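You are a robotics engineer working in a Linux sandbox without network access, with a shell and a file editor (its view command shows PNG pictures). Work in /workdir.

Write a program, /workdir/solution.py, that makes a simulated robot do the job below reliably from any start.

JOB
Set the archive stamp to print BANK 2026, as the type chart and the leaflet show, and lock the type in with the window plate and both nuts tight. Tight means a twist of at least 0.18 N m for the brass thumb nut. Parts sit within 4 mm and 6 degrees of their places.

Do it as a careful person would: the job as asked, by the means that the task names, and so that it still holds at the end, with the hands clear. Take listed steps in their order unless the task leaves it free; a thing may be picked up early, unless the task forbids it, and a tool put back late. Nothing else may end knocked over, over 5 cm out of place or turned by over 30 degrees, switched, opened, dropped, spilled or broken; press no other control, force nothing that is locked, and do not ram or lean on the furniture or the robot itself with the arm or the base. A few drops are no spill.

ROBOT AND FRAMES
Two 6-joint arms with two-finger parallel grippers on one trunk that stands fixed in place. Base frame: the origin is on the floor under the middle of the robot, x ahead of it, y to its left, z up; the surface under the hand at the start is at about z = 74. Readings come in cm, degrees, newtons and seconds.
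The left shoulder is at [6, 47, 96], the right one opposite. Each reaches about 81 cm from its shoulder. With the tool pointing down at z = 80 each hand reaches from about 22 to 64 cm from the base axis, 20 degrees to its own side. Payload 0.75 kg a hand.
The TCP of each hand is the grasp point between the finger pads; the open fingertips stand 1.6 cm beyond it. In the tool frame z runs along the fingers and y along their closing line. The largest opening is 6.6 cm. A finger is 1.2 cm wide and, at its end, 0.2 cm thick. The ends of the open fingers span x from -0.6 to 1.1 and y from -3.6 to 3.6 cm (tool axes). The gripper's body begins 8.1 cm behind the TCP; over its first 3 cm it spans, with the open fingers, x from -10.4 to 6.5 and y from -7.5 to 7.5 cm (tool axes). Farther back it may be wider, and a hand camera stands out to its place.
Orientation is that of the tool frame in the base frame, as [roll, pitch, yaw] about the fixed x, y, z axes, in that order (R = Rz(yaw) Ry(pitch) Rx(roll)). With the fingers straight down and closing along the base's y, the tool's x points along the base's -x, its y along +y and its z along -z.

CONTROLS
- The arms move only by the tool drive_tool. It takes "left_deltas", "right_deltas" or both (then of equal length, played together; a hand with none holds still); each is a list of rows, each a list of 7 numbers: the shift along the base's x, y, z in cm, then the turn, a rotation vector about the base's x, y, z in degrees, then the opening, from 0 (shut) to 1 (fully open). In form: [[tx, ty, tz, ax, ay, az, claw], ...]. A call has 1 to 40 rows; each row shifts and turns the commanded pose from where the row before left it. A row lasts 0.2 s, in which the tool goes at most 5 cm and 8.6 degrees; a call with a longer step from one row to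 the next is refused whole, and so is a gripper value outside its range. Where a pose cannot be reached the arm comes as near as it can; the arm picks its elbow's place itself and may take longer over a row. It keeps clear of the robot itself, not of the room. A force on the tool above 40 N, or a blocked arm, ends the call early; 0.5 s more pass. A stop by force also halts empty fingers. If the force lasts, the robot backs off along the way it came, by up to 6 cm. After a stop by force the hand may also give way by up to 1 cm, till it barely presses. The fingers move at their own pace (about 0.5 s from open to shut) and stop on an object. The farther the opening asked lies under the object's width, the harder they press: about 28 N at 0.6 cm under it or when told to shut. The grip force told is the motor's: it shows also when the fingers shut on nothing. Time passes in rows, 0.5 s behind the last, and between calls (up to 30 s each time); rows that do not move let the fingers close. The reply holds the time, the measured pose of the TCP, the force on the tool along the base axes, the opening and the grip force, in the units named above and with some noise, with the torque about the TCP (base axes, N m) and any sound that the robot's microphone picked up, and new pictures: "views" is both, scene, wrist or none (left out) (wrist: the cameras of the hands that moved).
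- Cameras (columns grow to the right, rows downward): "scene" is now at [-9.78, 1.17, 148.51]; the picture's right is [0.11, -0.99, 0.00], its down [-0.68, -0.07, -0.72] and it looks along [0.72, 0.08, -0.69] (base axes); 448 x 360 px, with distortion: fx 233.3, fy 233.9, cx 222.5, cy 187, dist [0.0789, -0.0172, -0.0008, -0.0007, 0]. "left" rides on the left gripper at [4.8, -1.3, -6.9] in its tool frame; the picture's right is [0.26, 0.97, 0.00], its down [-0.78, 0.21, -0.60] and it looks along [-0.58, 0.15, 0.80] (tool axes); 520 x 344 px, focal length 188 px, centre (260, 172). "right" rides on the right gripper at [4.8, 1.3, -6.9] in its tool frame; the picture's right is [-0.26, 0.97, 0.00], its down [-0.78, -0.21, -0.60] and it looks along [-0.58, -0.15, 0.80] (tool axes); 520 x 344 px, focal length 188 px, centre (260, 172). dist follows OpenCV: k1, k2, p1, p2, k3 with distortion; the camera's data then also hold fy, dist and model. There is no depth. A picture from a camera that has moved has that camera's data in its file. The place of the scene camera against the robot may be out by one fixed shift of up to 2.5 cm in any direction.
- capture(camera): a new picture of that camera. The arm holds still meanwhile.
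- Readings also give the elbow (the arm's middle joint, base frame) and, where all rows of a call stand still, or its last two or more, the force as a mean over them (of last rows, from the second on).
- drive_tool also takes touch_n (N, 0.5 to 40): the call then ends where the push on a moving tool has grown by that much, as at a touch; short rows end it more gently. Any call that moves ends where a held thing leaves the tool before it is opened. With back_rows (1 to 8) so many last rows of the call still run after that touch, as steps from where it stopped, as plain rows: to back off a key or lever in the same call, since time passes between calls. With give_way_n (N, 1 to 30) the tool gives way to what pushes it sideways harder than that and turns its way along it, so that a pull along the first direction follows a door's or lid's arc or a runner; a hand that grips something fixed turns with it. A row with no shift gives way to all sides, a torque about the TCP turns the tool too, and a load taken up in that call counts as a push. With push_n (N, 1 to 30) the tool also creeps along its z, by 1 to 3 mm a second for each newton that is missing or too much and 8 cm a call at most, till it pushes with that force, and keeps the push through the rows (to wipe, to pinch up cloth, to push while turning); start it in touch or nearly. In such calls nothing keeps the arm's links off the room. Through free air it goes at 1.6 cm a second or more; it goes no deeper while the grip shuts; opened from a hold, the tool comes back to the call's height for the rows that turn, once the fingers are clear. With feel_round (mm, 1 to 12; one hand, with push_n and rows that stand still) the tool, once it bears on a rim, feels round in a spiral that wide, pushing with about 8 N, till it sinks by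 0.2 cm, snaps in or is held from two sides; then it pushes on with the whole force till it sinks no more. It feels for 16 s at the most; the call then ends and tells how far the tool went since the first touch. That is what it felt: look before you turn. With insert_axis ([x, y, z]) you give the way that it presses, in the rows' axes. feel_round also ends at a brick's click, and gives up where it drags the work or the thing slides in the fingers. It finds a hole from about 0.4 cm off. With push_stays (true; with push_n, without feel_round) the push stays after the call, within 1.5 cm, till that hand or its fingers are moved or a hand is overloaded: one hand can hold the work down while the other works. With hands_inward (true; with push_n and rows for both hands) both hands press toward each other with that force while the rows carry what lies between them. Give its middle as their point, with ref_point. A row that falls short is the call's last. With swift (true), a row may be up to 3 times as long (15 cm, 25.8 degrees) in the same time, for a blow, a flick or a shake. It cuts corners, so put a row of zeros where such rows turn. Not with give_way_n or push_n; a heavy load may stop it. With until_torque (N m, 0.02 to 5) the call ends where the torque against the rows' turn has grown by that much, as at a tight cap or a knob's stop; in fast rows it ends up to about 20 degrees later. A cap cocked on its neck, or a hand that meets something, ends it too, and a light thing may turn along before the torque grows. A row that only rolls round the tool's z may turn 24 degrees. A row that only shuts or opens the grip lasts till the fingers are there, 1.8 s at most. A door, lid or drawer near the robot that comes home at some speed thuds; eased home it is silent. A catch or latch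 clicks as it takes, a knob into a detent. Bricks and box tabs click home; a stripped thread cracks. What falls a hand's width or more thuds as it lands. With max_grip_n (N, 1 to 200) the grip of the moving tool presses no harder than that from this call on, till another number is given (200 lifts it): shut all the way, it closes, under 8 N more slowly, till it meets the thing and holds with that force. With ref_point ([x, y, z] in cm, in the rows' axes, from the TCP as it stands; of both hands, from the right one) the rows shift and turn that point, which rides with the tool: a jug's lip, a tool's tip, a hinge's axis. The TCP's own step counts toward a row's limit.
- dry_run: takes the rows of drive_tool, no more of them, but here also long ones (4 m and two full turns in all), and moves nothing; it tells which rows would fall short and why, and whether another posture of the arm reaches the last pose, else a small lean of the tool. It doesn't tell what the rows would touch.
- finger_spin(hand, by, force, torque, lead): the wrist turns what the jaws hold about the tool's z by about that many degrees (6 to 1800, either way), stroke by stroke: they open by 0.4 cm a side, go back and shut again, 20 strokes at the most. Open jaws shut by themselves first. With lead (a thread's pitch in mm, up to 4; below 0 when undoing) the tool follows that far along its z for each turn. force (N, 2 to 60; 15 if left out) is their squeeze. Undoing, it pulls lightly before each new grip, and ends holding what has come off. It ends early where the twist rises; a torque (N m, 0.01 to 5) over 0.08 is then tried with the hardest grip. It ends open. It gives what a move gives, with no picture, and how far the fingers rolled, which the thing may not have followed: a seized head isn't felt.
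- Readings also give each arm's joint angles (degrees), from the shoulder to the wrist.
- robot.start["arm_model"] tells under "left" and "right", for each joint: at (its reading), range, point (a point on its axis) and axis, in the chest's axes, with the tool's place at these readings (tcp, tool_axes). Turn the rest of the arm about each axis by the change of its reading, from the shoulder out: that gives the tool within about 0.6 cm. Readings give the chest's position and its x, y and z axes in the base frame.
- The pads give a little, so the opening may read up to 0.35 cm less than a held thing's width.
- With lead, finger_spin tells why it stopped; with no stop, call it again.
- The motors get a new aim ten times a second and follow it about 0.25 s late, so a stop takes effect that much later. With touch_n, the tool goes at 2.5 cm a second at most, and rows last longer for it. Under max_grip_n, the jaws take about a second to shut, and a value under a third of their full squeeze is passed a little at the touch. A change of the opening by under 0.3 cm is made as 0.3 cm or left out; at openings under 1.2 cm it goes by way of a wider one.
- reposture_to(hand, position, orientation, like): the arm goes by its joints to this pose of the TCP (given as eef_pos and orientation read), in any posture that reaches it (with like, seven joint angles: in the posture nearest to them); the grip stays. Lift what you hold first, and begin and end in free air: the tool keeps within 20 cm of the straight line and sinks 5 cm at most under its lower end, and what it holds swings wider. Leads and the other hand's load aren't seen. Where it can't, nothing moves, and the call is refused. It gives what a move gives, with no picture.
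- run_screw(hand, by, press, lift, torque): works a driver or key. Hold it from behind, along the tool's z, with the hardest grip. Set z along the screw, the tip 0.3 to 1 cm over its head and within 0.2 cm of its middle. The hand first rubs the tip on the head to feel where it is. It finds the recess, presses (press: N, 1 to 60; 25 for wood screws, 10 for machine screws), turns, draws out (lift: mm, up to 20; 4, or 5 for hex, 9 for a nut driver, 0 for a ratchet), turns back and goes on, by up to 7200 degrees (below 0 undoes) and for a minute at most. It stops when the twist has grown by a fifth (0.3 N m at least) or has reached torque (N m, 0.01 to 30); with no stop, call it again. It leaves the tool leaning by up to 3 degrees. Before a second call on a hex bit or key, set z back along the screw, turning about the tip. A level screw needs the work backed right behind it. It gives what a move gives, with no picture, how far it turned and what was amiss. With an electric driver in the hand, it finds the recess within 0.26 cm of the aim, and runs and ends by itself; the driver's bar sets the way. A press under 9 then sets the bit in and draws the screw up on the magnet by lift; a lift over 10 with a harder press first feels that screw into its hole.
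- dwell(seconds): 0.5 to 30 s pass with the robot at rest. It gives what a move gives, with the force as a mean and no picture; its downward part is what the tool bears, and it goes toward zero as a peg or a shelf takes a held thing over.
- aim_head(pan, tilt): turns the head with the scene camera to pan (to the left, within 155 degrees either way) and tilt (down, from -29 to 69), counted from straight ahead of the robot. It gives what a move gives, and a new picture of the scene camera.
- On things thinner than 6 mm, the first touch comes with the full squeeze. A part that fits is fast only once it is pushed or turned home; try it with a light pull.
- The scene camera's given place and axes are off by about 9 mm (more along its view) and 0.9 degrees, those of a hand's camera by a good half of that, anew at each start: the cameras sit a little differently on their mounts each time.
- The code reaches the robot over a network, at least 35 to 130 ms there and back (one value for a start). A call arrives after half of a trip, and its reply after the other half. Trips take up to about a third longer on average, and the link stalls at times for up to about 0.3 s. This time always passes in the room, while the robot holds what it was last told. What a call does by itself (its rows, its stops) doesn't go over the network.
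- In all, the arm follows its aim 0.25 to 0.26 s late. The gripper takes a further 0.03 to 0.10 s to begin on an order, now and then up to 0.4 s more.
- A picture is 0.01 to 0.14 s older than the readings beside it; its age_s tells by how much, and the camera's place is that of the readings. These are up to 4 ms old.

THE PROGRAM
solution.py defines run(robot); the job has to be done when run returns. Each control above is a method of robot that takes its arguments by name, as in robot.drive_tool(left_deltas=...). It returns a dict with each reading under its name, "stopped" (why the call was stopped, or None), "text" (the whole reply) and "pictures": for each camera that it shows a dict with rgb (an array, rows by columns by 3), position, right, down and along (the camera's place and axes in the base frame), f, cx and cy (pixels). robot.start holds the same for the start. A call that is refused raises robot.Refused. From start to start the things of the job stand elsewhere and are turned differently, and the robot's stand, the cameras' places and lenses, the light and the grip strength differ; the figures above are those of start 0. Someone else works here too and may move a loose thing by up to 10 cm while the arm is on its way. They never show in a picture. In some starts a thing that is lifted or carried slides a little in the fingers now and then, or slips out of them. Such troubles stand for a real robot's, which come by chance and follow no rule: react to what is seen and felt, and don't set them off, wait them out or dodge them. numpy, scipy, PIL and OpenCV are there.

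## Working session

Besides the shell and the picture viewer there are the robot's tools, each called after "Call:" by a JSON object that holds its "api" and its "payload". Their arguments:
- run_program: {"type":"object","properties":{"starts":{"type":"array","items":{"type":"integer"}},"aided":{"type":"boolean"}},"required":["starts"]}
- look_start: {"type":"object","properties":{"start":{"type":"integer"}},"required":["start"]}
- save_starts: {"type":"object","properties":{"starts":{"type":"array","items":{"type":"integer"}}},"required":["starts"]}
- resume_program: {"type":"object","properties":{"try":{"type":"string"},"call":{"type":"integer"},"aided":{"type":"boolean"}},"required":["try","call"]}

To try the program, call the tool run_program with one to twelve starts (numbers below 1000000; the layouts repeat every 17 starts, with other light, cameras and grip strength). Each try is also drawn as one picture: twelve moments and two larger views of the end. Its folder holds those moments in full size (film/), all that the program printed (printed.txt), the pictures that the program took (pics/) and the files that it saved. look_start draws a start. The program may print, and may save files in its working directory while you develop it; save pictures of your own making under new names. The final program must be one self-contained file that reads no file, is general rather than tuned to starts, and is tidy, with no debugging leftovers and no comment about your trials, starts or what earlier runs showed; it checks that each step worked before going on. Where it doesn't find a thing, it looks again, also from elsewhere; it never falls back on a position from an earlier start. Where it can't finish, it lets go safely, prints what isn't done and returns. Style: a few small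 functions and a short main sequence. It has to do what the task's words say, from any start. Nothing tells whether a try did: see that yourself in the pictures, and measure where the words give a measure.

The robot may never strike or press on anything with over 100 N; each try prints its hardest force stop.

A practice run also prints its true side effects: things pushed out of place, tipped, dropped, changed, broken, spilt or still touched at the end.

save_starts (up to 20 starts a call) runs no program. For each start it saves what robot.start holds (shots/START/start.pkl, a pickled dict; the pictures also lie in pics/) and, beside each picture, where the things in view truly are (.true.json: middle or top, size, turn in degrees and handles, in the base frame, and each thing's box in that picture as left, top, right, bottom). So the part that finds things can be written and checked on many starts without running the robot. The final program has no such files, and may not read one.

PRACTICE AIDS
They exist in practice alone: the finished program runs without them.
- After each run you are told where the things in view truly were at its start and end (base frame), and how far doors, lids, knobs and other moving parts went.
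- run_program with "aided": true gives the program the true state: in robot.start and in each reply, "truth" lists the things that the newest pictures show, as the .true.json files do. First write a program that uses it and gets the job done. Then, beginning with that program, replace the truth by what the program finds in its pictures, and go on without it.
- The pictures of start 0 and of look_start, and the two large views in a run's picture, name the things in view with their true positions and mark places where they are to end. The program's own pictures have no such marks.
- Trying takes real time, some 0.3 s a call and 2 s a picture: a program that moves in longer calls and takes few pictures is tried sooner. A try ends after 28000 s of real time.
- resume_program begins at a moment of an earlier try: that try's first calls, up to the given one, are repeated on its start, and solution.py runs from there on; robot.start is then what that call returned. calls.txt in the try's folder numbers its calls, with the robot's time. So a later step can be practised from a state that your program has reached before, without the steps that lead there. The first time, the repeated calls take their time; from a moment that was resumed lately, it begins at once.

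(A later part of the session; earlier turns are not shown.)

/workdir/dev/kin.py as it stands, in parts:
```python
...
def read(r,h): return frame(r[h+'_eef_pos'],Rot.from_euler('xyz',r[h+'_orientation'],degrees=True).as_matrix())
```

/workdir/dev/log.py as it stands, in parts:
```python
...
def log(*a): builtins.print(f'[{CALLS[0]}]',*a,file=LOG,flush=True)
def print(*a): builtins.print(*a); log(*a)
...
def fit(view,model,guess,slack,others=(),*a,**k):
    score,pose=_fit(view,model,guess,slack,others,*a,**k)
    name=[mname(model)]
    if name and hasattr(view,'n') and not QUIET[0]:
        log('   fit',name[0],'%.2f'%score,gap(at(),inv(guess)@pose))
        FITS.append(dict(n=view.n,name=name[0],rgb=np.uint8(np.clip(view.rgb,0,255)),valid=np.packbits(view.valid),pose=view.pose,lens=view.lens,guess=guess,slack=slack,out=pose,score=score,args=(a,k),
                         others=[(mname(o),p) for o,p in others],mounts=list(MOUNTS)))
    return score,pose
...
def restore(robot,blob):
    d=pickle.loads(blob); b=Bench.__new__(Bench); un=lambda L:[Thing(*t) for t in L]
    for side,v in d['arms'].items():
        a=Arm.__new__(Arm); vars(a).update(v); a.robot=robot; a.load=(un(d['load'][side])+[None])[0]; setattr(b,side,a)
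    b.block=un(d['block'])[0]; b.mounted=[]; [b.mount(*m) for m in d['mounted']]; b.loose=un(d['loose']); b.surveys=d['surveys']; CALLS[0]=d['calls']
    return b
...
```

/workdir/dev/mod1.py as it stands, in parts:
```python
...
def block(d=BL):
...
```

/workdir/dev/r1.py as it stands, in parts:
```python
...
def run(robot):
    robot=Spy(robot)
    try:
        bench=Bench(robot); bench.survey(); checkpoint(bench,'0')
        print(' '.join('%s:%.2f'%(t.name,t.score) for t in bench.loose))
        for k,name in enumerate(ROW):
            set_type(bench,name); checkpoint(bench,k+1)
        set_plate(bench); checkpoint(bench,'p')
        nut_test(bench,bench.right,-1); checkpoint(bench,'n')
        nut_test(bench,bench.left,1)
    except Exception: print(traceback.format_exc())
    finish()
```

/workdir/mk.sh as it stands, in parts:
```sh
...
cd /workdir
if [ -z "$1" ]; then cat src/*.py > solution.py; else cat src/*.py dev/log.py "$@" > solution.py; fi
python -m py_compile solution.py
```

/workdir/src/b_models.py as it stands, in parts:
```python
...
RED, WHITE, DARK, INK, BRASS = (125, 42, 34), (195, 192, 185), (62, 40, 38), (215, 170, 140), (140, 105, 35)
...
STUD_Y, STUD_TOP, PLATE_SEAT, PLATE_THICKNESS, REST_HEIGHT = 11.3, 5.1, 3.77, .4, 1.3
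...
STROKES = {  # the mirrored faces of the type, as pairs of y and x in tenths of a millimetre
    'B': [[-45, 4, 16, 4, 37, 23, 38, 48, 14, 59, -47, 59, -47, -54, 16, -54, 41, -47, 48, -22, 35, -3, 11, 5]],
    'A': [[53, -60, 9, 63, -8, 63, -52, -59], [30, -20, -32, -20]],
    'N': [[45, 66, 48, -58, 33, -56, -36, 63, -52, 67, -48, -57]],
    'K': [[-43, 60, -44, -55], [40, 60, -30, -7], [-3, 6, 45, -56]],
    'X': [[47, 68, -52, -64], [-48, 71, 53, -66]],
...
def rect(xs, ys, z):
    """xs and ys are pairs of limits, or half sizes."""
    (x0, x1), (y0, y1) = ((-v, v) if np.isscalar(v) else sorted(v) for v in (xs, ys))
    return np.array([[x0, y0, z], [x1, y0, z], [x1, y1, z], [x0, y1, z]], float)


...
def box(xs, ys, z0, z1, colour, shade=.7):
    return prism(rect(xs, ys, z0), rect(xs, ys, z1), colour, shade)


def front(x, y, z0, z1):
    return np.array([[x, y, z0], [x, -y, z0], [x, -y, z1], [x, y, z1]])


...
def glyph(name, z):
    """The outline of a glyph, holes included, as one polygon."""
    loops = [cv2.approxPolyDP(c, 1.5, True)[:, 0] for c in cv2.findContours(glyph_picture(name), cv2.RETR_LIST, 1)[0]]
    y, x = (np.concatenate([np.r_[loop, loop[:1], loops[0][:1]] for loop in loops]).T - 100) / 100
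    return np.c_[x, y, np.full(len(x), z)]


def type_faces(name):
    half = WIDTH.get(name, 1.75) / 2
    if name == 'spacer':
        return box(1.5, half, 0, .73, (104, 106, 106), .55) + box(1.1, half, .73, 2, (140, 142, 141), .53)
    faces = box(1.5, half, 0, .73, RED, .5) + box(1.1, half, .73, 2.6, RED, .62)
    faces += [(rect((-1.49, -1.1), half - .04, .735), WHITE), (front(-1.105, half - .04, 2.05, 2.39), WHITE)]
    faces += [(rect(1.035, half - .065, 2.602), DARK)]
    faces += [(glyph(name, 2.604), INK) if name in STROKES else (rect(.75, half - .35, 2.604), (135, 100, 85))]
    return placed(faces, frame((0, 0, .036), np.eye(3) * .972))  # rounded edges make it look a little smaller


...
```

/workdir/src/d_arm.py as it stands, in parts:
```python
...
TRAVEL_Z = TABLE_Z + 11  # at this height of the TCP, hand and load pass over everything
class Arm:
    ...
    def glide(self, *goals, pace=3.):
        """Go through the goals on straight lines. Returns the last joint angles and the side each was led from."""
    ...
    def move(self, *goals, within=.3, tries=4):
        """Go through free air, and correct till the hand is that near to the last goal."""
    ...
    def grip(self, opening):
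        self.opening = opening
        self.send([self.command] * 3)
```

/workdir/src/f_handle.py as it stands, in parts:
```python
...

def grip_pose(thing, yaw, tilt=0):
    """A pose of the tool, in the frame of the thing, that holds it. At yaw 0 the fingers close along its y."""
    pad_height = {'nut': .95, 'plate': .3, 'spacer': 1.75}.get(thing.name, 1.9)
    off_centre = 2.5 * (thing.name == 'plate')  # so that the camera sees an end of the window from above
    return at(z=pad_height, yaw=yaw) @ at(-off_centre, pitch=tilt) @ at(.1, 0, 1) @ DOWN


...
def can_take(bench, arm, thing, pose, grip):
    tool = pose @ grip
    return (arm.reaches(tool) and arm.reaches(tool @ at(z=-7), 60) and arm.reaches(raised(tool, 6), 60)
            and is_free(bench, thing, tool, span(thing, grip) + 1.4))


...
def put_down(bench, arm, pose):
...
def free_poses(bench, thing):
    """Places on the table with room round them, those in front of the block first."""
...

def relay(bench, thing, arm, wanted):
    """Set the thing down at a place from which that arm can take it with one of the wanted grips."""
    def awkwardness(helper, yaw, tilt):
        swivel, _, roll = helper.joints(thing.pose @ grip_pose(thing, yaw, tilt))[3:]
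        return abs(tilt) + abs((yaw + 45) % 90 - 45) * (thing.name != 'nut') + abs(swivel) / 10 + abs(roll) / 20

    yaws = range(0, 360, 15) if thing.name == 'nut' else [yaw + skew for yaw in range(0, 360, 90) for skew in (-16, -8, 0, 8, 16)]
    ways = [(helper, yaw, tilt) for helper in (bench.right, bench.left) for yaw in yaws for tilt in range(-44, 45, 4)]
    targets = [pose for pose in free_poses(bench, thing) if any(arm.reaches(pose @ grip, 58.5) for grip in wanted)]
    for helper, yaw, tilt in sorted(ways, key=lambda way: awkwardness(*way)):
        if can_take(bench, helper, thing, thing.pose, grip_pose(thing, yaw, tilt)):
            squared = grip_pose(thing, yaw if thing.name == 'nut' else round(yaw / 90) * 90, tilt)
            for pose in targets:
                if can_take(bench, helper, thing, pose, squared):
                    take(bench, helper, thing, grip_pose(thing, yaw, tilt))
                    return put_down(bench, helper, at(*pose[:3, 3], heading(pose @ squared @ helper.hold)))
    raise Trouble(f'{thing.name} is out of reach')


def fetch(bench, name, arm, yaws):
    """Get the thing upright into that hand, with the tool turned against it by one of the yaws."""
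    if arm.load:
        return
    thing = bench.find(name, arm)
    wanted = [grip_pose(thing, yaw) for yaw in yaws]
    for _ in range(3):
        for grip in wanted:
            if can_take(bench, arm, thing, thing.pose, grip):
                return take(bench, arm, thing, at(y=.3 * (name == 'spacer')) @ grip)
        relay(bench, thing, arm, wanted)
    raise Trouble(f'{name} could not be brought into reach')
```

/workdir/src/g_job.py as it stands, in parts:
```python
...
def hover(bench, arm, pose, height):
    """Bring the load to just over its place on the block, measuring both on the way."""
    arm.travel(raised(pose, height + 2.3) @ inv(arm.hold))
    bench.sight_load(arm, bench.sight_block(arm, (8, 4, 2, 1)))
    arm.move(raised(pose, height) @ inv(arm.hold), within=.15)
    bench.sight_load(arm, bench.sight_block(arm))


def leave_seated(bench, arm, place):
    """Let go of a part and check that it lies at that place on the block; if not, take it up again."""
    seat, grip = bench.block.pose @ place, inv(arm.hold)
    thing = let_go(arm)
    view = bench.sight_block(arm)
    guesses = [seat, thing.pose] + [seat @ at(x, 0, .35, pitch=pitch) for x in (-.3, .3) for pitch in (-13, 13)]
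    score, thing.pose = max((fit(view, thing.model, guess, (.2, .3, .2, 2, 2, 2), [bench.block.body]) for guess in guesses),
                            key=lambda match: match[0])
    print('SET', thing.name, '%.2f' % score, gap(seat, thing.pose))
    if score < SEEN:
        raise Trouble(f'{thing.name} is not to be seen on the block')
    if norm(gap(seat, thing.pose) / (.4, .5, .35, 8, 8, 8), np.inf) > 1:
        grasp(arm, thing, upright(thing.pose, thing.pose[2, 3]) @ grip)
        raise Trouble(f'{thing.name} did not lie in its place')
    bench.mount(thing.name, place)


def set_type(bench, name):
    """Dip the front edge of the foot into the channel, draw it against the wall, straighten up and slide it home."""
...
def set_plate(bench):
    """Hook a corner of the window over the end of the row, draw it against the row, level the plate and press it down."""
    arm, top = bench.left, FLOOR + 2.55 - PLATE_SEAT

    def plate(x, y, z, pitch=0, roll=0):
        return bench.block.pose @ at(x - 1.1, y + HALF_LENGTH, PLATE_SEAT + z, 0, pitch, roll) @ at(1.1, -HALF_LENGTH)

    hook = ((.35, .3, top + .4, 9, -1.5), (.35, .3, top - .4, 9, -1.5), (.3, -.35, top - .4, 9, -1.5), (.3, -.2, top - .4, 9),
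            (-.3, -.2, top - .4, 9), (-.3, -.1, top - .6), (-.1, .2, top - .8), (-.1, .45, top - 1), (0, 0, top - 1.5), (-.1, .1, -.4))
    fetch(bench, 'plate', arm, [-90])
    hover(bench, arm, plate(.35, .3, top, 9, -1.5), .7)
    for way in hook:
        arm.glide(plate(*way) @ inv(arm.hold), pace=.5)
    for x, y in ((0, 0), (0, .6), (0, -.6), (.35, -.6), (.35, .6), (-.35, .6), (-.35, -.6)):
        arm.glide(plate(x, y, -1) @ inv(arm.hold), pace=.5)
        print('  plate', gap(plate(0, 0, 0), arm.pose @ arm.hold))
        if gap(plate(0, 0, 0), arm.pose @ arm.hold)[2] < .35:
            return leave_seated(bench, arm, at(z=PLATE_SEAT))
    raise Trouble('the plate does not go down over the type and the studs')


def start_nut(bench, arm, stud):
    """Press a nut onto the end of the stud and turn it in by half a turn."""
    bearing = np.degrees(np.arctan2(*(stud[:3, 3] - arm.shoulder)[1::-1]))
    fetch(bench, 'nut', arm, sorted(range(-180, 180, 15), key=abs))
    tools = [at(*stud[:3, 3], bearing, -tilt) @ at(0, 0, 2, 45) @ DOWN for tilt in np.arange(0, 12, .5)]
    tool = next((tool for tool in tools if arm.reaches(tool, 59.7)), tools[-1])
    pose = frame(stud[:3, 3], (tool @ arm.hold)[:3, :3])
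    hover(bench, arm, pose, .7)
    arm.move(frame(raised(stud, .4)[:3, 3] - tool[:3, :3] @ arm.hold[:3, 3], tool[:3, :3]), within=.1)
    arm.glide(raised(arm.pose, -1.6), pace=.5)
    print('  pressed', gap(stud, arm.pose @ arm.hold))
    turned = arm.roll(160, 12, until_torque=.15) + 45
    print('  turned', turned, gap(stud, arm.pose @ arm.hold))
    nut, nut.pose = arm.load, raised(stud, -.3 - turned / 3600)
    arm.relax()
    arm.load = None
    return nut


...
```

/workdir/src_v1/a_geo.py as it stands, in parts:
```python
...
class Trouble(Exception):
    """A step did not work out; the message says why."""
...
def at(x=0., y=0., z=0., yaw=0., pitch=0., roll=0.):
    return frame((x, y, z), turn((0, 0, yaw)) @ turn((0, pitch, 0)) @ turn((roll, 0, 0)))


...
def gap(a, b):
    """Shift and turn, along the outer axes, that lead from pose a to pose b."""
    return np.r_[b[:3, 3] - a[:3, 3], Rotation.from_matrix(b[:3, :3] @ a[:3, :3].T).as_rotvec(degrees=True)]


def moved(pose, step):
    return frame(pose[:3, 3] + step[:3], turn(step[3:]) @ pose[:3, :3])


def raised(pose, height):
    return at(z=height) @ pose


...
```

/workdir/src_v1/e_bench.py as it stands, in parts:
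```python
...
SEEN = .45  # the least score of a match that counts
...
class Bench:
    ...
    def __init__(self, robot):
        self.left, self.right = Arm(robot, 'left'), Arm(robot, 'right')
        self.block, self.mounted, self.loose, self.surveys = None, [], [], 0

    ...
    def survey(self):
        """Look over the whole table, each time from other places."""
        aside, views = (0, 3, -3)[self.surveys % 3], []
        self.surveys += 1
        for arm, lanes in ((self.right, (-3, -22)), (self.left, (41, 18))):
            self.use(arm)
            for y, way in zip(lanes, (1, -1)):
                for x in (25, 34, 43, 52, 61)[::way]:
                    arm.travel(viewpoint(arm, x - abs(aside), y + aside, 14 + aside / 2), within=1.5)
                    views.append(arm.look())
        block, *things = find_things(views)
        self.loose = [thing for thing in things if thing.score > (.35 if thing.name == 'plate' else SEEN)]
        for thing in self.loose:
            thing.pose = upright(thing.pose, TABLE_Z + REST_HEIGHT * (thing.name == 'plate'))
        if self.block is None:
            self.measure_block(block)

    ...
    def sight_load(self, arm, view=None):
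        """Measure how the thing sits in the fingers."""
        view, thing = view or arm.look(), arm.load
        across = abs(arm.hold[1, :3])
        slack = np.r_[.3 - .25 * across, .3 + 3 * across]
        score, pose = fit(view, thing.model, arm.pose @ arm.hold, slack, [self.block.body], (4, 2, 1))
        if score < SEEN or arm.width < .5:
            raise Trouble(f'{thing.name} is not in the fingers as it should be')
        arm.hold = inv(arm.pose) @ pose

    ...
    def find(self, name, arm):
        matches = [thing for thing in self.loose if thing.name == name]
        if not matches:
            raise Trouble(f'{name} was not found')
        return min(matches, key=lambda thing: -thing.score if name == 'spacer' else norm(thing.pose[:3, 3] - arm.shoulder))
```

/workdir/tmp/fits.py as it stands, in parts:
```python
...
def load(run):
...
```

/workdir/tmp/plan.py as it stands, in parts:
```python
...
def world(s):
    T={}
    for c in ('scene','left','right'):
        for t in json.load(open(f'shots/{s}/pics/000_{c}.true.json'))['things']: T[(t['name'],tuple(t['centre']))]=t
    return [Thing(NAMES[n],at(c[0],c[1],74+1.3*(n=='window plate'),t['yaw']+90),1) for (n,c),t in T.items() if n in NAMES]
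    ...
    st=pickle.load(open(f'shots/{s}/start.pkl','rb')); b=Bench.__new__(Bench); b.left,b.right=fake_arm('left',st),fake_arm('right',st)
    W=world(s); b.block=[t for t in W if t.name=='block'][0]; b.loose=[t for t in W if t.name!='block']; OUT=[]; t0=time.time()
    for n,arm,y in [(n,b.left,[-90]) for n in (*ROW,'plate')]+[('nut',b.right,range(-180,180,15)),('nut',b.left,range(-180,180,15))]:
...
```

View /workdir/tmp/a.png

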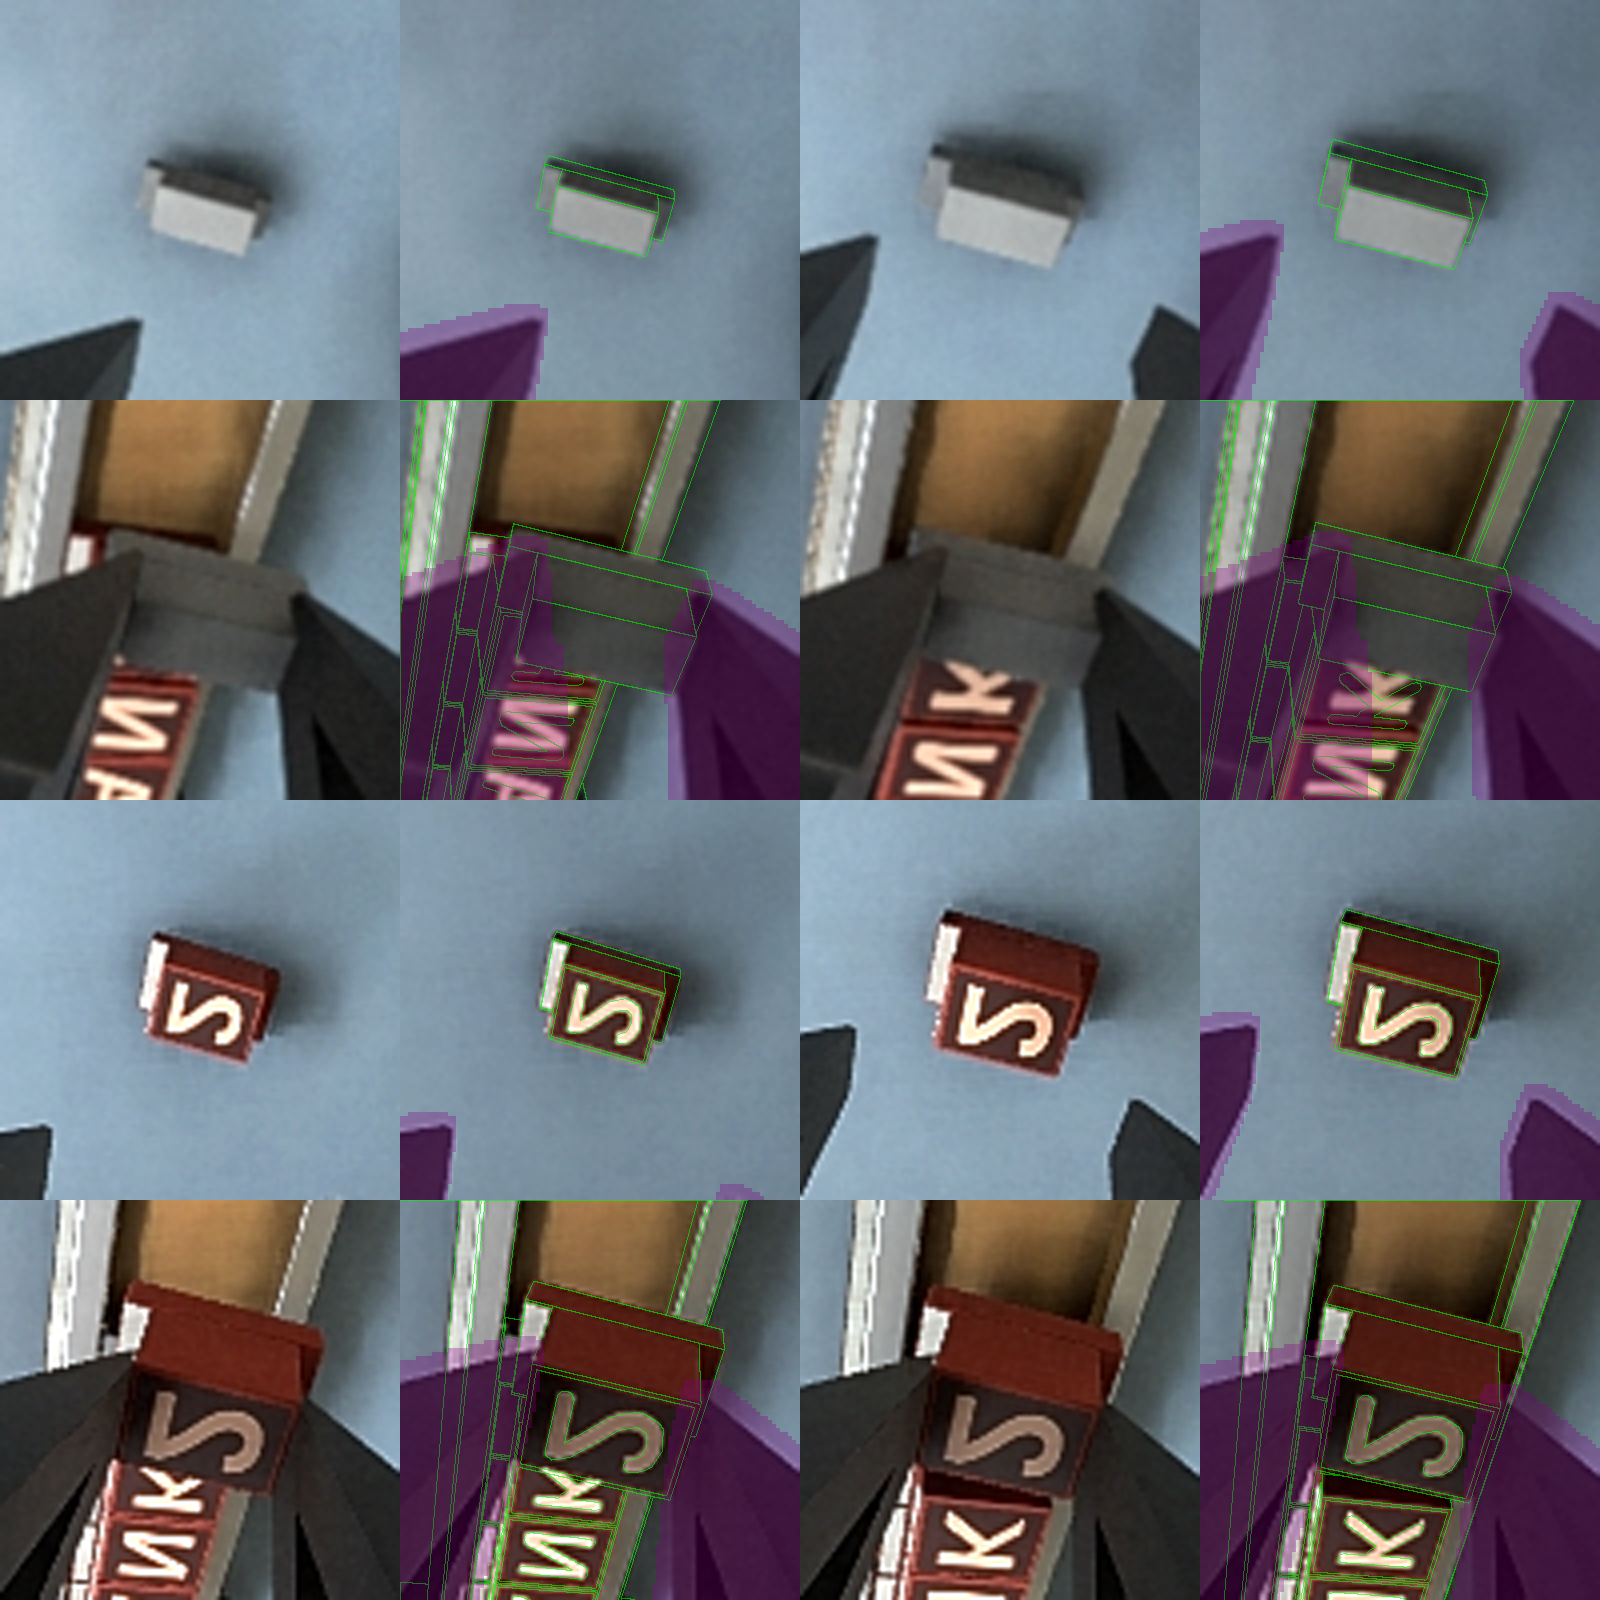

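```bash
cd /workdir && python - <<'E'
def sub(f,a,b,n=1):
    s=open(f).read(); assert s.count(a)>=1,(f,a); open(f,'w').write(s.replace(a,b,n))
sub('src/b_models.py','''        return box(1.5, half, 0, .73, (104, 106, 106), .55) + box(1.1, half, .73, 2, (140, 142, 141), .53)
    faces = box(1.5, half, 0, .73, RED, .5) + box(1.1, half, .73, 2.6, RED, .62)
    faces += [(rect((-1.49, -1.1), half - .04, .735), WHITE), (front(-1.105, half - .04, 2.05, 2.39), WHITE)]
    faces += [(rect(1.035, half - .065, 2.602), DARK)]
    faces += [(glyph(name, 2.604), INK) if name in STROKES else (rect(.75, half - .35, 2.604), (135, 100, 85))]
''','''        faces = box(1.5, half, 0, .73, (104, 106, 106), .55) + box(1.1, half, .73, 2, (140, 142, 141), .53)
    else:
        faces = box(1.5, half, 0, .73, RED, .5) + box(1.1, half, .73, 2.6, RED, .62)
        faces += [(rect((-1.49, -1.1), half - .04, .735), WHITE), (front(-1.105, half - .04, 2.05, 2.39), WHITE)]
        faces += [(rect(1.035, half - .065, 2.602), DARK)]
        faces += [(glyph(name, 2.604), INK) if name in STROKES else (rect(.75, half - .35, 2.604), (135, 100, 85))]
''')
f='src/e_bench.py'
sub(f,"if score < SEEN or arm.width < .5:","if score < (.25 if thing.name == 'spacer' else SEEN) or arm.width < .5:  # the spacer has few marks")
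sub(f,"(.35 if thing.name == 'plate' else SEEN)","(.25 if thing.name == 'plate' else SEEN)")
sub(f,'''        self.block, self.mounted''','''        self.arms = self.left, self.right
        self.block, self.mounted''')
f='src/f_handle.py'
sub(f,'''    if arm.load:
        return
    thing = bench.find(name, arm)
    wanted = [grip_pose(thing, yaw) for yaw in yaws]
''','''    wanted = [grip_pose(name, yaw) for yaw in yaws]
    if arm.load and (name == 'plate' or any(is_near(inv(arm.hold), grip, .7, .7, .6, 10) for grip in wanted)):
        return
    for holder in bench.arms:
        if holder.load:
            put_aside(bench, holder)
    thing = bench.find(name, arm)
''')
sub(f,'''def relay(''','''def put_aside(bench, arm):
    for pose in free_poses(bench, arm.load):
        if can_take(bench, arm, arm.load, pose, inv(arm.hold)):
            return put_down(bench, arm, pose)
    raise Trouble(f'there is no room for {arm.load.name}')


def relay(''')
s=open(f).read()
s=s.replace("def grip_pose(thing, yaw","def grip_pose(name, yaw").replace("1.75}.get(thing.name, 1.9)","1.75}.get(name, 1.9)").replace("2.5 * (thing.name == 'plate')","2.5 * (name == 'plate')").replace("grip_pose(thing,","grip_pose(thing.name,")
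open(f,'w').write(s)
sub('src/a_geo.py','''def moved(''','''def is_near(a, b, x, y, z, degrees):
    return (abs(gap(a, b)) < (x, y, z, degrees, degrees, degrees)).all()


def moved(''')
f='src/g_job.py'
sub(f,'''    guesses = [seat, thing.pose] + [seat @ at(x, 0, .35, pitch=pitch) for x in (-.3, .3) for pitch in (-13, 13)]
    score, thing.pose = max((fit(view, thing.model, guess, (.2, .3, .2, 2, 2, 2), [bench.block.body]) for guess in guesses),
                            key=lambda match: match[0])
''','''    if thing.name == 'plate':
        wrong, slack = [at(z=.6), at(z=1.3), at(z=1.8)], (.2, .3, .3, 2, .3, 1)
    else:
        wrong, slack = [at(x, 0, .35, pitch=pitch) for x in (-.3, .3) for pitch in (-13, 13)], (.2, .3, .2, 2, 2, 2)
    guesses = [seat, thing.pose] + [seat @ offset for offset in wrong]
    score, thing.pose = max((fit(view, thing.model, guess, slack, [bench.block.body]) for guess in guesses), key=lambda match: match[0])
''')
sub(f,"if norm(gap(seat, thing.pose) / (.4, .5, .35, 8, 8, 8), np.inf) > 1:","if not is_near(seat, thing.pose, .4, .5, .4, 8):")
s=open(f).read()
a=s.index("    hook = ((.35"); b=s.index("def start_nut")
s=s[:a]+'''    def lead(*ways):
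        """Returns where the plate has got to, counted from its seat."""
        for way in ways:
            arm.glide(plate(*way) @ inv(arm.hold), pace=.5)
        print('  plate', np.array(way), gap(plate(0, 0, 0), arm.pose @ arm.hold))
        return gap(plate(0, 0, 0), arm.pose @ arm.hold)

    fetch(bench, 'plate', arm, [-90])
    hover(bench, arm, plate(.35, .3, top, 9, -1.5), .7)
    middle = lead((.35, .3, top - .4, 9, -1.5), (.3, -.55, top - .4, 9, -1.5))[1] + .3  # the window is longer than the row
    lead((.3, middle - .2, top - .4, 9), (-.3, middle - .2, top - .4, 9), (-.3, middle - .1, top - .5))
    for y in middle + np.array([0, .25, -.25, .5]):
        if lead((-.1, y, top - .4), (-.05, y, .4))[2] < .95:
            break
    for x in (0, -.35, .35):
        if lead((x, y, -.3), (x, y, -.7))[2] < .35:
            return leave_seated(bench, arm, at(z=PLATE_SEAT))
    raise Trouble('the plate does not go down over the type and the studs')


'''+s[b:]
s+='''

def recover(bench):
    """Raise the hands. Unless one of them still holds its thing, look over the table again."""
    for arm in bench.arms:
        if not arm.load or arm.width < .5:
            arm.load = None
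            arm.grip(min(arm.width + 1.4, 6.6))
        if arm.pose[2, 3] < TRAVEL_Z - 2:
            arm.move(raised(arm.pose, 4), within=1)
    if not any(arm.load for arm in bench.arms):
        bench.survey()


def attempt(bench, step, *details):
    for count in range(5):
        try:
            if count:
                recover(bench)
            return step(bench, *details)
        except Trouble as trouble:
            print(f'Trouble: {trouble}.')
    raise Trouble('no way round it was found')
'''
open(f,'w').write(s)
sub('dev/log.py',"b.block=un(d['block'])[0];","b.arms=b.left,b.right; b.block=un(d['block'])[0];")
sub('dev/r1.py',"set_type(bench,name);","attempt(bench,set_type,name);")
sub('dev/r1.py',"set_plate(bench);","attempt(bench,set_plate);")
sub('tmp/plan.py',"    W=world(s);","    b.arms=b.left,b.right; W=world(s);")
E
./mk.sh dev/r1.py
```

```text
(no output)
```

Call:
{"api": "run_program", "payload": {"starts": [1,6,9,10], "aided": true}}

```text
start 1: the program ran to its end; ended at 721 s after 461 calls; force stops 0; side effects: none; picture: runs/022_start1/film.png
truly, at the start (base frame, cm): letter b type middle [47.7, 35.8, 75.3], turned -91.0 degrees; letter a type middle [33.2, -3.8, 75.3], turned -100.0 degrees; letter n type middle [48.7, 46.7, 75.3], turned -67.0 degrees; letter k type middle [56.9, -23.4, 75.3], turned -55.0 degrees; type spacer middle [44.8, 31.9, 75.0], turned -102.0 degrees; figure two type middle [55.4, -3.1, 75.3], turned -77.0 degrees; figure nought type middle [37.2, 25.3, 75.3], turned -75.0 degrees; figure two type middle [42.4, 47.1, 75.3], turned -81.0 degrees; figure six type middle [41.2, -12.6, 75.3], turned -79.0 degrees; window plate middle [56.0, 35.7, 75.5], turned -89.0 degrees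; brass thumb nut middle [60.6, 1.9, 74.5], turned 121.0 degrees; brass thumb nut middle [57.7, -12.1, 74.5], turned 94.0 degrees; figure five type middle [43.0, 36.5, 75.3], turned -86.0 degrees; plate rest middle [56.0, 35.7, 74.6], turned -89.0 degrees; stamp block middle [45.0, 10.0, 76.6], turned -90.0 degrees; letter x type middle [49.0, -16.5, 75.3], turned -97.0 degrees
truly, at the end (base frame, cm): letter b type middle [45.1, 3.4, 78.3], turned -90.0 degrees; letter a type middle [45.1, 5.3, 78.3], turned -90.0 degrees; letter n type middle [45.1, 7.2, 78.3], turned -90.0 degrees; letter k type middle [45.1, 9.0, 78.3], turned -90.0 degrees; type spacer middle [45.1, 10.4, 78.0], turned -90.0 degrees; figure two type middle [45.1, 14.9, 78.3], turned -90.0 degrees; figure nought type middle [45.1, 13.3, 78.3], turned -90.0 degrees; figure two type middle [45.1, 11.7, 78.3], turned -90.0 degrees; figure six type middle [45.1, 16.5, 78.3], turned -90.0 degrees; window plate middle [45.1, 10.0, 78.0], turned -90.0 degrees; brass thumb nut middle [44.5, 20.5, 79.2], turned -28.0 degrees; brass thumb nut middle [45.1, -1.3, 78.7], turned 158.0 degrees; stamp block middle [45.1, 10.0, 76.6], turned -90.0 degrees; figure five type middle [43.0, 36.5, 75.3], turned -86.0 degrees; plate rest middle [56.0, 35.7, 74.6], turned -89.0 degrees; letter x type middle [49.0, -16.5, 75.3], turned -97.0 degrees
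e [-0.05 0.11 0.40] [0.16 -0.04 1.30 -0.42 -0.59 0.20]
  plate [-0.05 0.36 0.40] [0.05 0.35 0.31 -0.11 -0.20 0.10]
  plate [0.00 0.36 -0.70] [0.11 0.32 -0.07 -0.21 -0.29 0.20]
SET plate 0.67 [0.11 0.10 -0.15 -0.03 -0.03 0.32]
  pressed [0.03 0.01 -0.56 1.53 -1.50 96.77]
  turned 204.39478730463767 [-0.06 -0.20 -0.69 -1.37 -1.26 -111.93]
   true [44.9, -1.4, 79.3] -38.0 0 [78.7, 79.8]
   nut 0.77 [0.04 -0.04 0.02] [-0.04 -0.02 0.36]
   nut 0.77 [-0.01 0.01 -0.00] [0.01 -0.06 0.02]
stroke 0 159.28047355834127 [-0.11, -0.13, 0.04] [-0.06 -0.04 1.89]
   true [44.9, -1.3, 79.2] 1.0 0 [78.6, 79.7]
   nut 0.79 [-0.01 0.06 0.01] [-0.02 -0.10 -0.11]
stroke 1 159.29400870773134 [-0.28, 0.34, 0.05] [-0.04 -0.03 1.89]
   true [44.9, -1.3, 79.1] 45.0 0 [78.5, 79.6]
   nut 0.77 [0.00 0.04 -0.01] [0.06 -0.03 0.07]
stroke 2 159.22434473453302 [0.26, -0.15, 0.04] [-0.09 -0.20 1.63]
   true [44.9, -1.4, 79.0] 83.0 0 [78.5, 79.6]
   nut 0.74 [-0.01 -0.09 -0.01] [-0.03 -0.10 -0.20]
   nut 0.77 [0.00 0.00 0.01] [0.03 -0.05 -0.00]
stroke 3 158.80809604961706 [0.04, 0.11, 0.04] [-0.03 -0.09 1.92]
   true [44.9, -1.3, 78.9] 123.0 0 [78.4, 79.5]
   nut 0.73 [0.02 -0.02 -0.01] [-0.24 -0.32 -1.34]
   nut 0.74 [0.02 0.03 -0.02] [-0.00 -0.07 0.01]
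stroke 4 159.2841120626671 [0.18, -0.17, 0.02] [-0.04 -0.05 1.77]
   true [44.9, -1.3, 78.8] 171.0 0 [78.3, 79.4]
   nut 0.73 [-0.02 0.01 0.00] [-0.01 0.07 0.18]
   nut 0.70 [0.01 -0.01 -0.05] [0.03 -0.06 0.12]
stroke 5 159.45483543511713 [-0.2, 0.47, 0.07] [-0.09 -0.12 1.48]
   true [44.9, -1.4, 78.7] -156.0 0 [78.2, 79.3]
   nut 0.71 [-0.03 -0.02 0.02] [0.04 -0.06 0.21]
   nut 0.72 [0.04 -0.02 0.01] [-0.01 -0.13 -0.01]
stroke 6 -98.25337876981018 [0.09, -0.09, 0.0] [0.04 0.06 2.57]
   true [45.0, -1.2, 79.3] 158.0 2 [78.7, 79.9]
   nut 0.62 [0.17 0.08 -0.00] [-0.02 0.04 -0.27]
   nut 0.65 [-0.01 0.03 -0.00] [-0.29 -0.26 -0.59]
   nut 0.62 [-0.01 -0.03 -0.00] [-0.05 -0.14 0.03]
  pressed [0.24 -0.12 -0.25 -1.24 -1.21 14.12]
  turned 204.36807937537057 [-0.39 -0.58 -0.65 -0.32 0.27 168.63]
   true [44.6, 20.8, 79.7] -27.0 8 [78.9, 80.4]
Traceback (most recent call last):
  File "solution.py", line 1127, in run
    nut_test(bench,bench.left,1)
    ~~~~~~~~^^^^^^^^^^^^^^^^^^^^
  File "solution.py", line 1111, in nut_test
    regrip_nut(bench,arm,nut)
    ~~~~~~~~~~^^^^^^^^^^^^^^^
  File "solution.py", line 1006, in regrip_nut
    raise Trouble('the nut is not on its stud')
<run_path>.Trouble: the nut is not on its stud

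cpu 34 s, pictures 119

start 6: the program ran to its end; ended at 272 s after 187 calls; force stops 4, the hardest at 40 N; side effects: stamp type is still touched; picture: runs/022_start6/film.png
truly, at the start (base frame, cm): letter b type middle [51.1, 26.6, 75.3], turned -66.0 degrees; letter a type middle [56.3, 0.6, 75.3], turned -92.0 degrees; letter n type middle [35.1, 36.4, 75.3], turned -78.0 degrees; letter k type middle [49.5, -21.6, 75.3], turned -88.0 degrees; type spacer middle [36.3, 25.7, 75.0], turned -113.0 degrees; figure two type middle [41.2, -11.5, 75.3], turned -97.0 degrees; figure nought type middle [36.6, 31.8, 75.3], turned -115.0 degrees; figure two type middle [38.2, 45.7, 75.3], turned -73.0 degrees; figure six type middle [49.8, -12.0, 75.3], turned -108.0 degrees; window plate middle [58.9, 36.3, 75.5], turned -85.0 degrees; brass thumb nut middle [62.5, -4.0, 74.5], turned 71.0 degrees; brass thumb nut middle [56.0, -13.9, 74.5], turned 67.0 degrees; stamp block middle [45.0, 10.0, 76.6], turned -90.0 degrees; figure five type middle [43.0, 36.5, 75.3], turned -86.0 degrees; letter x type middle [49.0, -16.5, 75.3], turned -97.0 degrees; plate rest middle [58.9, 36.3, 74.6], turned -85.0 degrees
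truly, at the end (base frame, cm): letter b type middle [45.1, 3.3, 78.3], turned -90.0 degrees; letter a type middle [45.7, 3.9, 80.9], turned -89.0 degrees; letter n type middle [35.1, 36.4, 75.3], turned -78.0 degrees; letter k type middle [49.5, -21.6, 75.3], turned -88.0 degrees; type spacer middle [36.3, 25.7, 75.0], turned -113.0 degrees; figure two type middle [41.2, -11.5, 75.3], turned -97.0 degrees; figure nought type middle [36.6, 31.8, 75.3], turned -115.0 degrees; figure two type middle [38.2, 45.7, 75.3], turned -73.0 degrees; figure six type middle [49.8, -12.0, 75.3], turned -108.0 degrees; window plate middle [58.9, 36.3, 75.5], turned -85.0 degrees; brass thumb nut middle [62.5, -4.0, 74.5], turned 71.0 degrees; brass thumb nut middle [56.0, -13.9, 74.5], turned 67.0 degrees; stamp block middle [45.1, 9.9, 76.6], turned -90.0 degrees; letter x type middle [49.0, -16.5, 75.3], turned -97.0 degrees; figure five type middle [43.0, 36.5, 75.3], turned -86.0 degrees; plate rest middle [58.9, 36.3, 74.6], turned -85.0 degrees
plate:0.48 2:0.86 N:0.83 5:0.83 0:0.85 B:0.85 spacer:0.77 A:0.86 nut:0.90 2:0.78 6:0.81 nut:0.90 X:0.82 K:0.86
  above 0.10
SET B 0.94 [-0.03 0.24 0.08 0.51 1.35 0.33]
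Trouble: stopped in row 7 (left hand): the force on the tool passed its limit at 40 N (the readings are from after the stop); the commanded pose is now the measured one.
Trouble: stopped in row 5 (left hand): the force on the tool passed its limit at 40 N (the readings are from after the stop); the commanded pose is now the measured one.
  above 1.69
Trouble: A does not go into the channel.
Trouble: stopped in row 8 (left hand): the force on the tool passed its limit at 40 N (the readings are from after the stop); the commanded pose is now the measured one.
Trouble: stopped in row 7 (left hand): the force on the tool passed its limit at 40 N (the readings are from after the stop); the commanded pose is now the measured one.
Traceback (most recent call last):
  File "solution.py", line 1124, in run
    attempt(bench,set_type,name); checkpoint(bench,k+1)
    ~~~~~~~^^^^^^^^^^^^^^^^^^^^^
  File "solution.py", line 1038, in attempt
    raise Trouble('no way round it was found')
<run_path>.Trouble: no way round it was found

cpu 18 s, pictures 47

start 9: the program ran to its end; ended at 771 s after 530 calls; force stops 0; side effects: none; picture: runs/022_start9/film.png
truly, at the start (base frame, cm): letter b type middle [49.0, 36.4, 75.3], turned -85.0 degrees; letter a type middle [30.3, 2.8, 75.3], turned -122.0 degrees; letter n type middle [33.9, 45.1, 75.3], turned -48.0 degrees; letter k type middle [42.7, -22.8, 75.3], turned -105.0 degrees; type spacer middle [33.9, 18.3, 75.0], turned -119.0 degrees; figure two type middle [36.7, -4.5, 75.3], turned -75.0 degrees; figure nought type middle [53.9, 29.9, 75.3], turned -72.0 degrees; figure two type middle [48.9, 30.9, 75.3], turned -91.0 degrees; figure six type middle [47.3, -9.2, 75.3], turned -67.0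 degrees; window plate middle [60.6, 26.2, 75.5], turned -88.0 degrees; brass thumb nut middle [59.3, -4.4, 74.5], turned 85.0 degrees; brass thumb nut middle [67.4, -10.4, 74.5], turned 56.0 degrees; stamp block middle [45.0, 10.0, 76.6], turned -90.0 degrees; figure five type middle [43.0, 36.5, 75.3], turned -86.0 degrees; letter x type middle [49.0, -16.5, 75.3], turned -97.0 degrees; plate rest middle [60.6, 26.2, 74.6], turned -88.0 degrees
truly, at the end (base frame, cm): letter b type middle [44.9, 3.3, 78.3], turned -90.0 degrees; letter a type middle [44.9, 5.2, 78.3], turned -90.0 degrees; letter n type middle [44.9, 7.1, 78.3], turned -90.0 degrees; letter k type middle [44.9, 8.9, 78.3], turned -90.0 degrees; figure two type middle [44.9, 14.8, 78.3], turned -90.0 degrees; figure nought type middle [44.9, 13.2, 78.3], turned -90.0 degrees; figure two type middle [44.9, 11.6, 78.3], turned -90.0 degrees; figure six type middle [44.9, 16.4, 78.3], turned -90.0 degrees; window plate middle [44.9, 9.9, 78.0], turned -90.0 degrees; brass thumb nut middle [59.3, -4.4, 74.5], turned 85.0 degrees; brass thumb nut middle [67.4, -10.4, 74.5], turned 56.0 degrees; stamp block middle [44.9, 9.9, 76.6], turned -90.0 degrees; letter x type middle [49.0, -16.5, 75.3], turned -97.0 degrees; plate rest middle [60.6, 26.2, 74.6], turned -88.0 degrees
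plate:0.48 N:0.84 5:0.82 B:0.81 2:0.79 0:0.82 spacer:0.78 A:0.87 2:0.81 nut:0.89 6:0.82 nut:0.88 X:0.84 K:0.82
  above -0.45
SET B 0.92 [-0.09 -0.28 -0.20 1.57 0.92 -0.32]
  above 0.22
SET A 0.91 [-0.05 -0.07 0.02 -0.17 1.42 -0.68]
  above 0.29
SET N 0.92 [-0.05 0.15 0.06 -0.08 1.57 -0.45]
  above 0.10
SET K 0.91 [-0.04 -0.08 -0.01 -0.38 0.75 0.53]
  above -0.29
SET spacer 0.86 [-0.08 0.22 0.14 -0.61 0.65 -0.23]
  above 0.30
SET 2 0.91 [-0.05 0.35 0.17 0.63 1.21 -0.74]
  above 0.24
SET 0 0.91 [-0.03 -0.07 -0.14 0.28 0.80 0.19]
  above 0.17
SET 2 0.92 [-0.05 0.08 -0.09 -0.43 1.49 0.51]
  above 1.04
Trouble: 6 does not go into the channel.
  above 0.20
SET 6 0.92 [-0.02 -0.08 -0.01 -1.62 0.51 -0.23]
  plate [0.30 -0.55 1.38 9.00 -1.50] [0.53 -0.43 1.63 -1.24 8.65 0.30]
  plate [-0.30 -0.23 1.28] [-0.08 -0.11 1.51 -0.08 -0.20 0.19]
  plate [-0.05 -0.13 0.40] [0.15 -0.29 1.20 -0.29 -0.69 0.18]
  plate [-0.05 0.12 0.40] [0.03 0.11 0.55 -0.18 -0.09 0.29]
  plate [0.00 0.12 -0.70] [0.10 0.04 -0.14 -0.19 -0.29 0.29]
SET plate 0.72 [0.09 0.03 1.29 -0.30 -0.13 0.06]
Trouble: the fingers missed plate.
solution.py:456: RuntimeWarning: Mean of empty slice.
  r, g, b = (channel[v - 3:v + 4, u - 3:u + 4].mean() for channel in (red, green, blue))
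  ret = ret.dtype.type(ret / rcount)
Trouble: plate is no longer where it was.
Trouble: plate is out of reach.
Trouble: the fingers missed plate.
Trouble: plate is out of reach.
Traceback (most recent call last):
  File "solution.py", line 1125, in run
    attempt(bench,set_plate); checkpoint(bench,'p')
    ~~~~~~~^^^^^^^^^^^^^^^^^
  File "solution.py", line 1038, in attempt
    raise Trouble('no way round it was found')
<run_path>.Trouble: no way round it was found

cpu 58 s, pictures 165

start 10: the program ran to its end; ended at 682 s after 428 calls; force stops 0; side effects: none; picture: runs/022_start10/film.png
truly, at the start (base frame, cm): letter b type middle [48.8, 36.4, 75.3], turned -120.0 degrees; letter a type middle [30.3, -8.2, 75.3], turned -102.0 degrees; letter n type middle [35.3, 44.3, 75.3], turned -64.0 degrees; letter k type middle [38.1, -17.7, 75.3], turned -94.0 degrees; type spacer middle [32.7, 18.3, 75.0], turned -79.0 degrees; figure two type middle [43.0, -20.1, 75.3], turned -107.0 degrees; figure nought type middle [38.2, 27.2, 75.3], turned -92.0 degrees; figure two type middle [59.3, 41.1, 75.3], turned -73.0 degrees; figure six type middle [42.3, -11.3, 75.3], turned -74.0 degrees; window plate middle [56.0, 25.1, 75.5], turned -94.0 degrees; brass thumb nut middle [53.0, 0.0, 74.5], turned 109.0 degrees; brass thumb nut middle [58.2, -22.4, 74.5], turned 98.0 degrees; figure five type middle [43.0, 36.5, 75.3], turned -86.0 degrees; stamp block middle [45.0, 10.0, 76.6], turned -90.0 degrees; letter x type middle [49.0, -16.5, 75.3], turned -97.0 degrees; plate rest middle [56.0, 25.1, 74.6], turned -94.0 degrees
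truly, at the end (base frame, cm): letter b type middle [45.1, 3.5, 78.3], turned -90.0 degrees; letter a type middle [45.1, 5.3, 78.3], turned -90.0 degrees; letter n type middle [45.1, 7.2, 78.3], turned -90.0 degrees; letter k type middle [45.1, 9.0, 78.3], turned -90.0 degrees; type spacer middle [45.1, 10.4, 78.0], turned -90.0 degrees; figure two type middle [45.1, 14.9, 78.3], turned -90.0 degrees; figure nought type middle [45.1, 13.3, 78.3], turned -90.0 degrees; figure two type middle [45.1, 11.7, 78.3], turned -90.0 degrees; figure six type middle [45.1, 16.5, 78.3], turned -90.0 degrees; window plate middle [45.1, 10.0, 78.0], turned -90.0 degrees; brass thumb nut middle [53.0, 0.0, 74.5], turned 109.0 degrees; brass thumb nut middle [46.2, -1.8, 79.0], turned 0.0 degrees; stamp block middle [45.1, 10.1, 76.6], turned -90.0 degrees; letter x type middle [49.0, -16.5, 75.3], turned -97.0 degrees; figure five type middle [43.0, 36.5, 75.3], turned -86.0 degrees; plate rest middle [56.0, 25.1, 74.6], turned -94.0 degrees
plate:0.50 N:0.85 2:0.86 B:0.85 5:0.83 spacer:0.45 0:0.84 spacer:0.48 spacer:0.78 nut:0.90 A:0.82 6:0.79 X:0.85 K:0.85 2:0.85 nut:0.94
Trouble: B is no longer where it was.
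solution.py:456: RuntimeWarning: Mean of empty slice.
  r, g, b = (channel[v - 3:v + 4, u - 3:u + 4].mean() for channel in (red, green, blue))
  ret = ret.dtype.type(ret / rcount)
  above -0.17
SET B 0.94 [-0.03 -0.04 -0.34 1.08 1.67 -0.05]
  above -0.26
SET A 0.92 [-0.05 -0.17 -0.16 -0.62 0.67 -0.27]
  above 0.17
SET N 0.92 [-0.06 0.16 0.09 0.11 1.02 0.45]
  above -0.10
SET K 0.92 [-0.05 -0.14 -0.12 -1.20 1.66 -0.09]
  above 0.87
Trouble: spacer does not go into the channel.
  above 0.17
SET spacer 0.79 [-0.08 0.08 0.35 -1.39 0.59 0.25]
  above 0.09
SET 2 0.93 [-0.10 0.08 0.01 0.08 1.03 0.39]
  above 0.08
SET 0 0.92 [-0.03 0.06 -0.01 -0.19 1.48 -0.14]
  above -0.01
SET 2 0.93 [-0.04 -0.07 -0.06 -0.16 2.09 0.32]
  above 0.27
SET 6 0.94 [-0.04 0.04 0.11 0.25 0.83 0.54]
  plate [0.30 -0.55 1.38 9.00 -1.50] [0.52 -0.20 1.81 -2.25 8.80 0.51]
  plate [-0.30 0.00 1.28] [-0.13 0.00 1.43 -0.32 -0.27 0.51]
  plate [-0.05 0.10 0.40] [0.11 -0.06 1.31 -0.30 -0.47 0.22]
  plate [-0.05 0.35 0.40] [-0.04 0.39 0.44 -0.04 0.05 0.31]
  plate [0.00 0.35 -0.70] [0.11 0.29 0.36 -0.30 -0.37 0.21]
  plate [-0.35 0.35 -0.70] [0.10 0.30 0.35 -0.57 -0.89 0.23]
  plate [0.35 0.35 -0.70] [0.17 0.25 0.32 -0.33 0.02 -0.00]
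SET plate 0.72 [0.09 0.04 0.40 -0.26 -0.07 0.09]
  pressed [0.24 0.20 -0.02 0.76 -5.18 90.24]
  turned 204.5223334150616 [0.55 -0.80 -0.31 3.88 0.24 -109.18]
   true [45.6, -1.9, 80.0] -4.0 20 [78.9, 81.1]
Traceback (most recent call last):
  File "solution.py", line 1126, in run
    nut_test(bench,bench.right,-1); checkpoint(bench,'n')
    ~~~~~~~~^^^^^^^^^^^^^^^^^^^^^^
  File "solution.py", line 1111, in nut_test
    regrip_nut(bench,arm,nut)
    ~~~~~~~~~~^^^^^^^^^^^^^^^
  File "solution.py", line 1006, in regrip_nut
    raise Trouble('the nut is not on its stud')
<run_path>.Trouble: the nut is not on its stud

cpu 40 s, pictures 113
```

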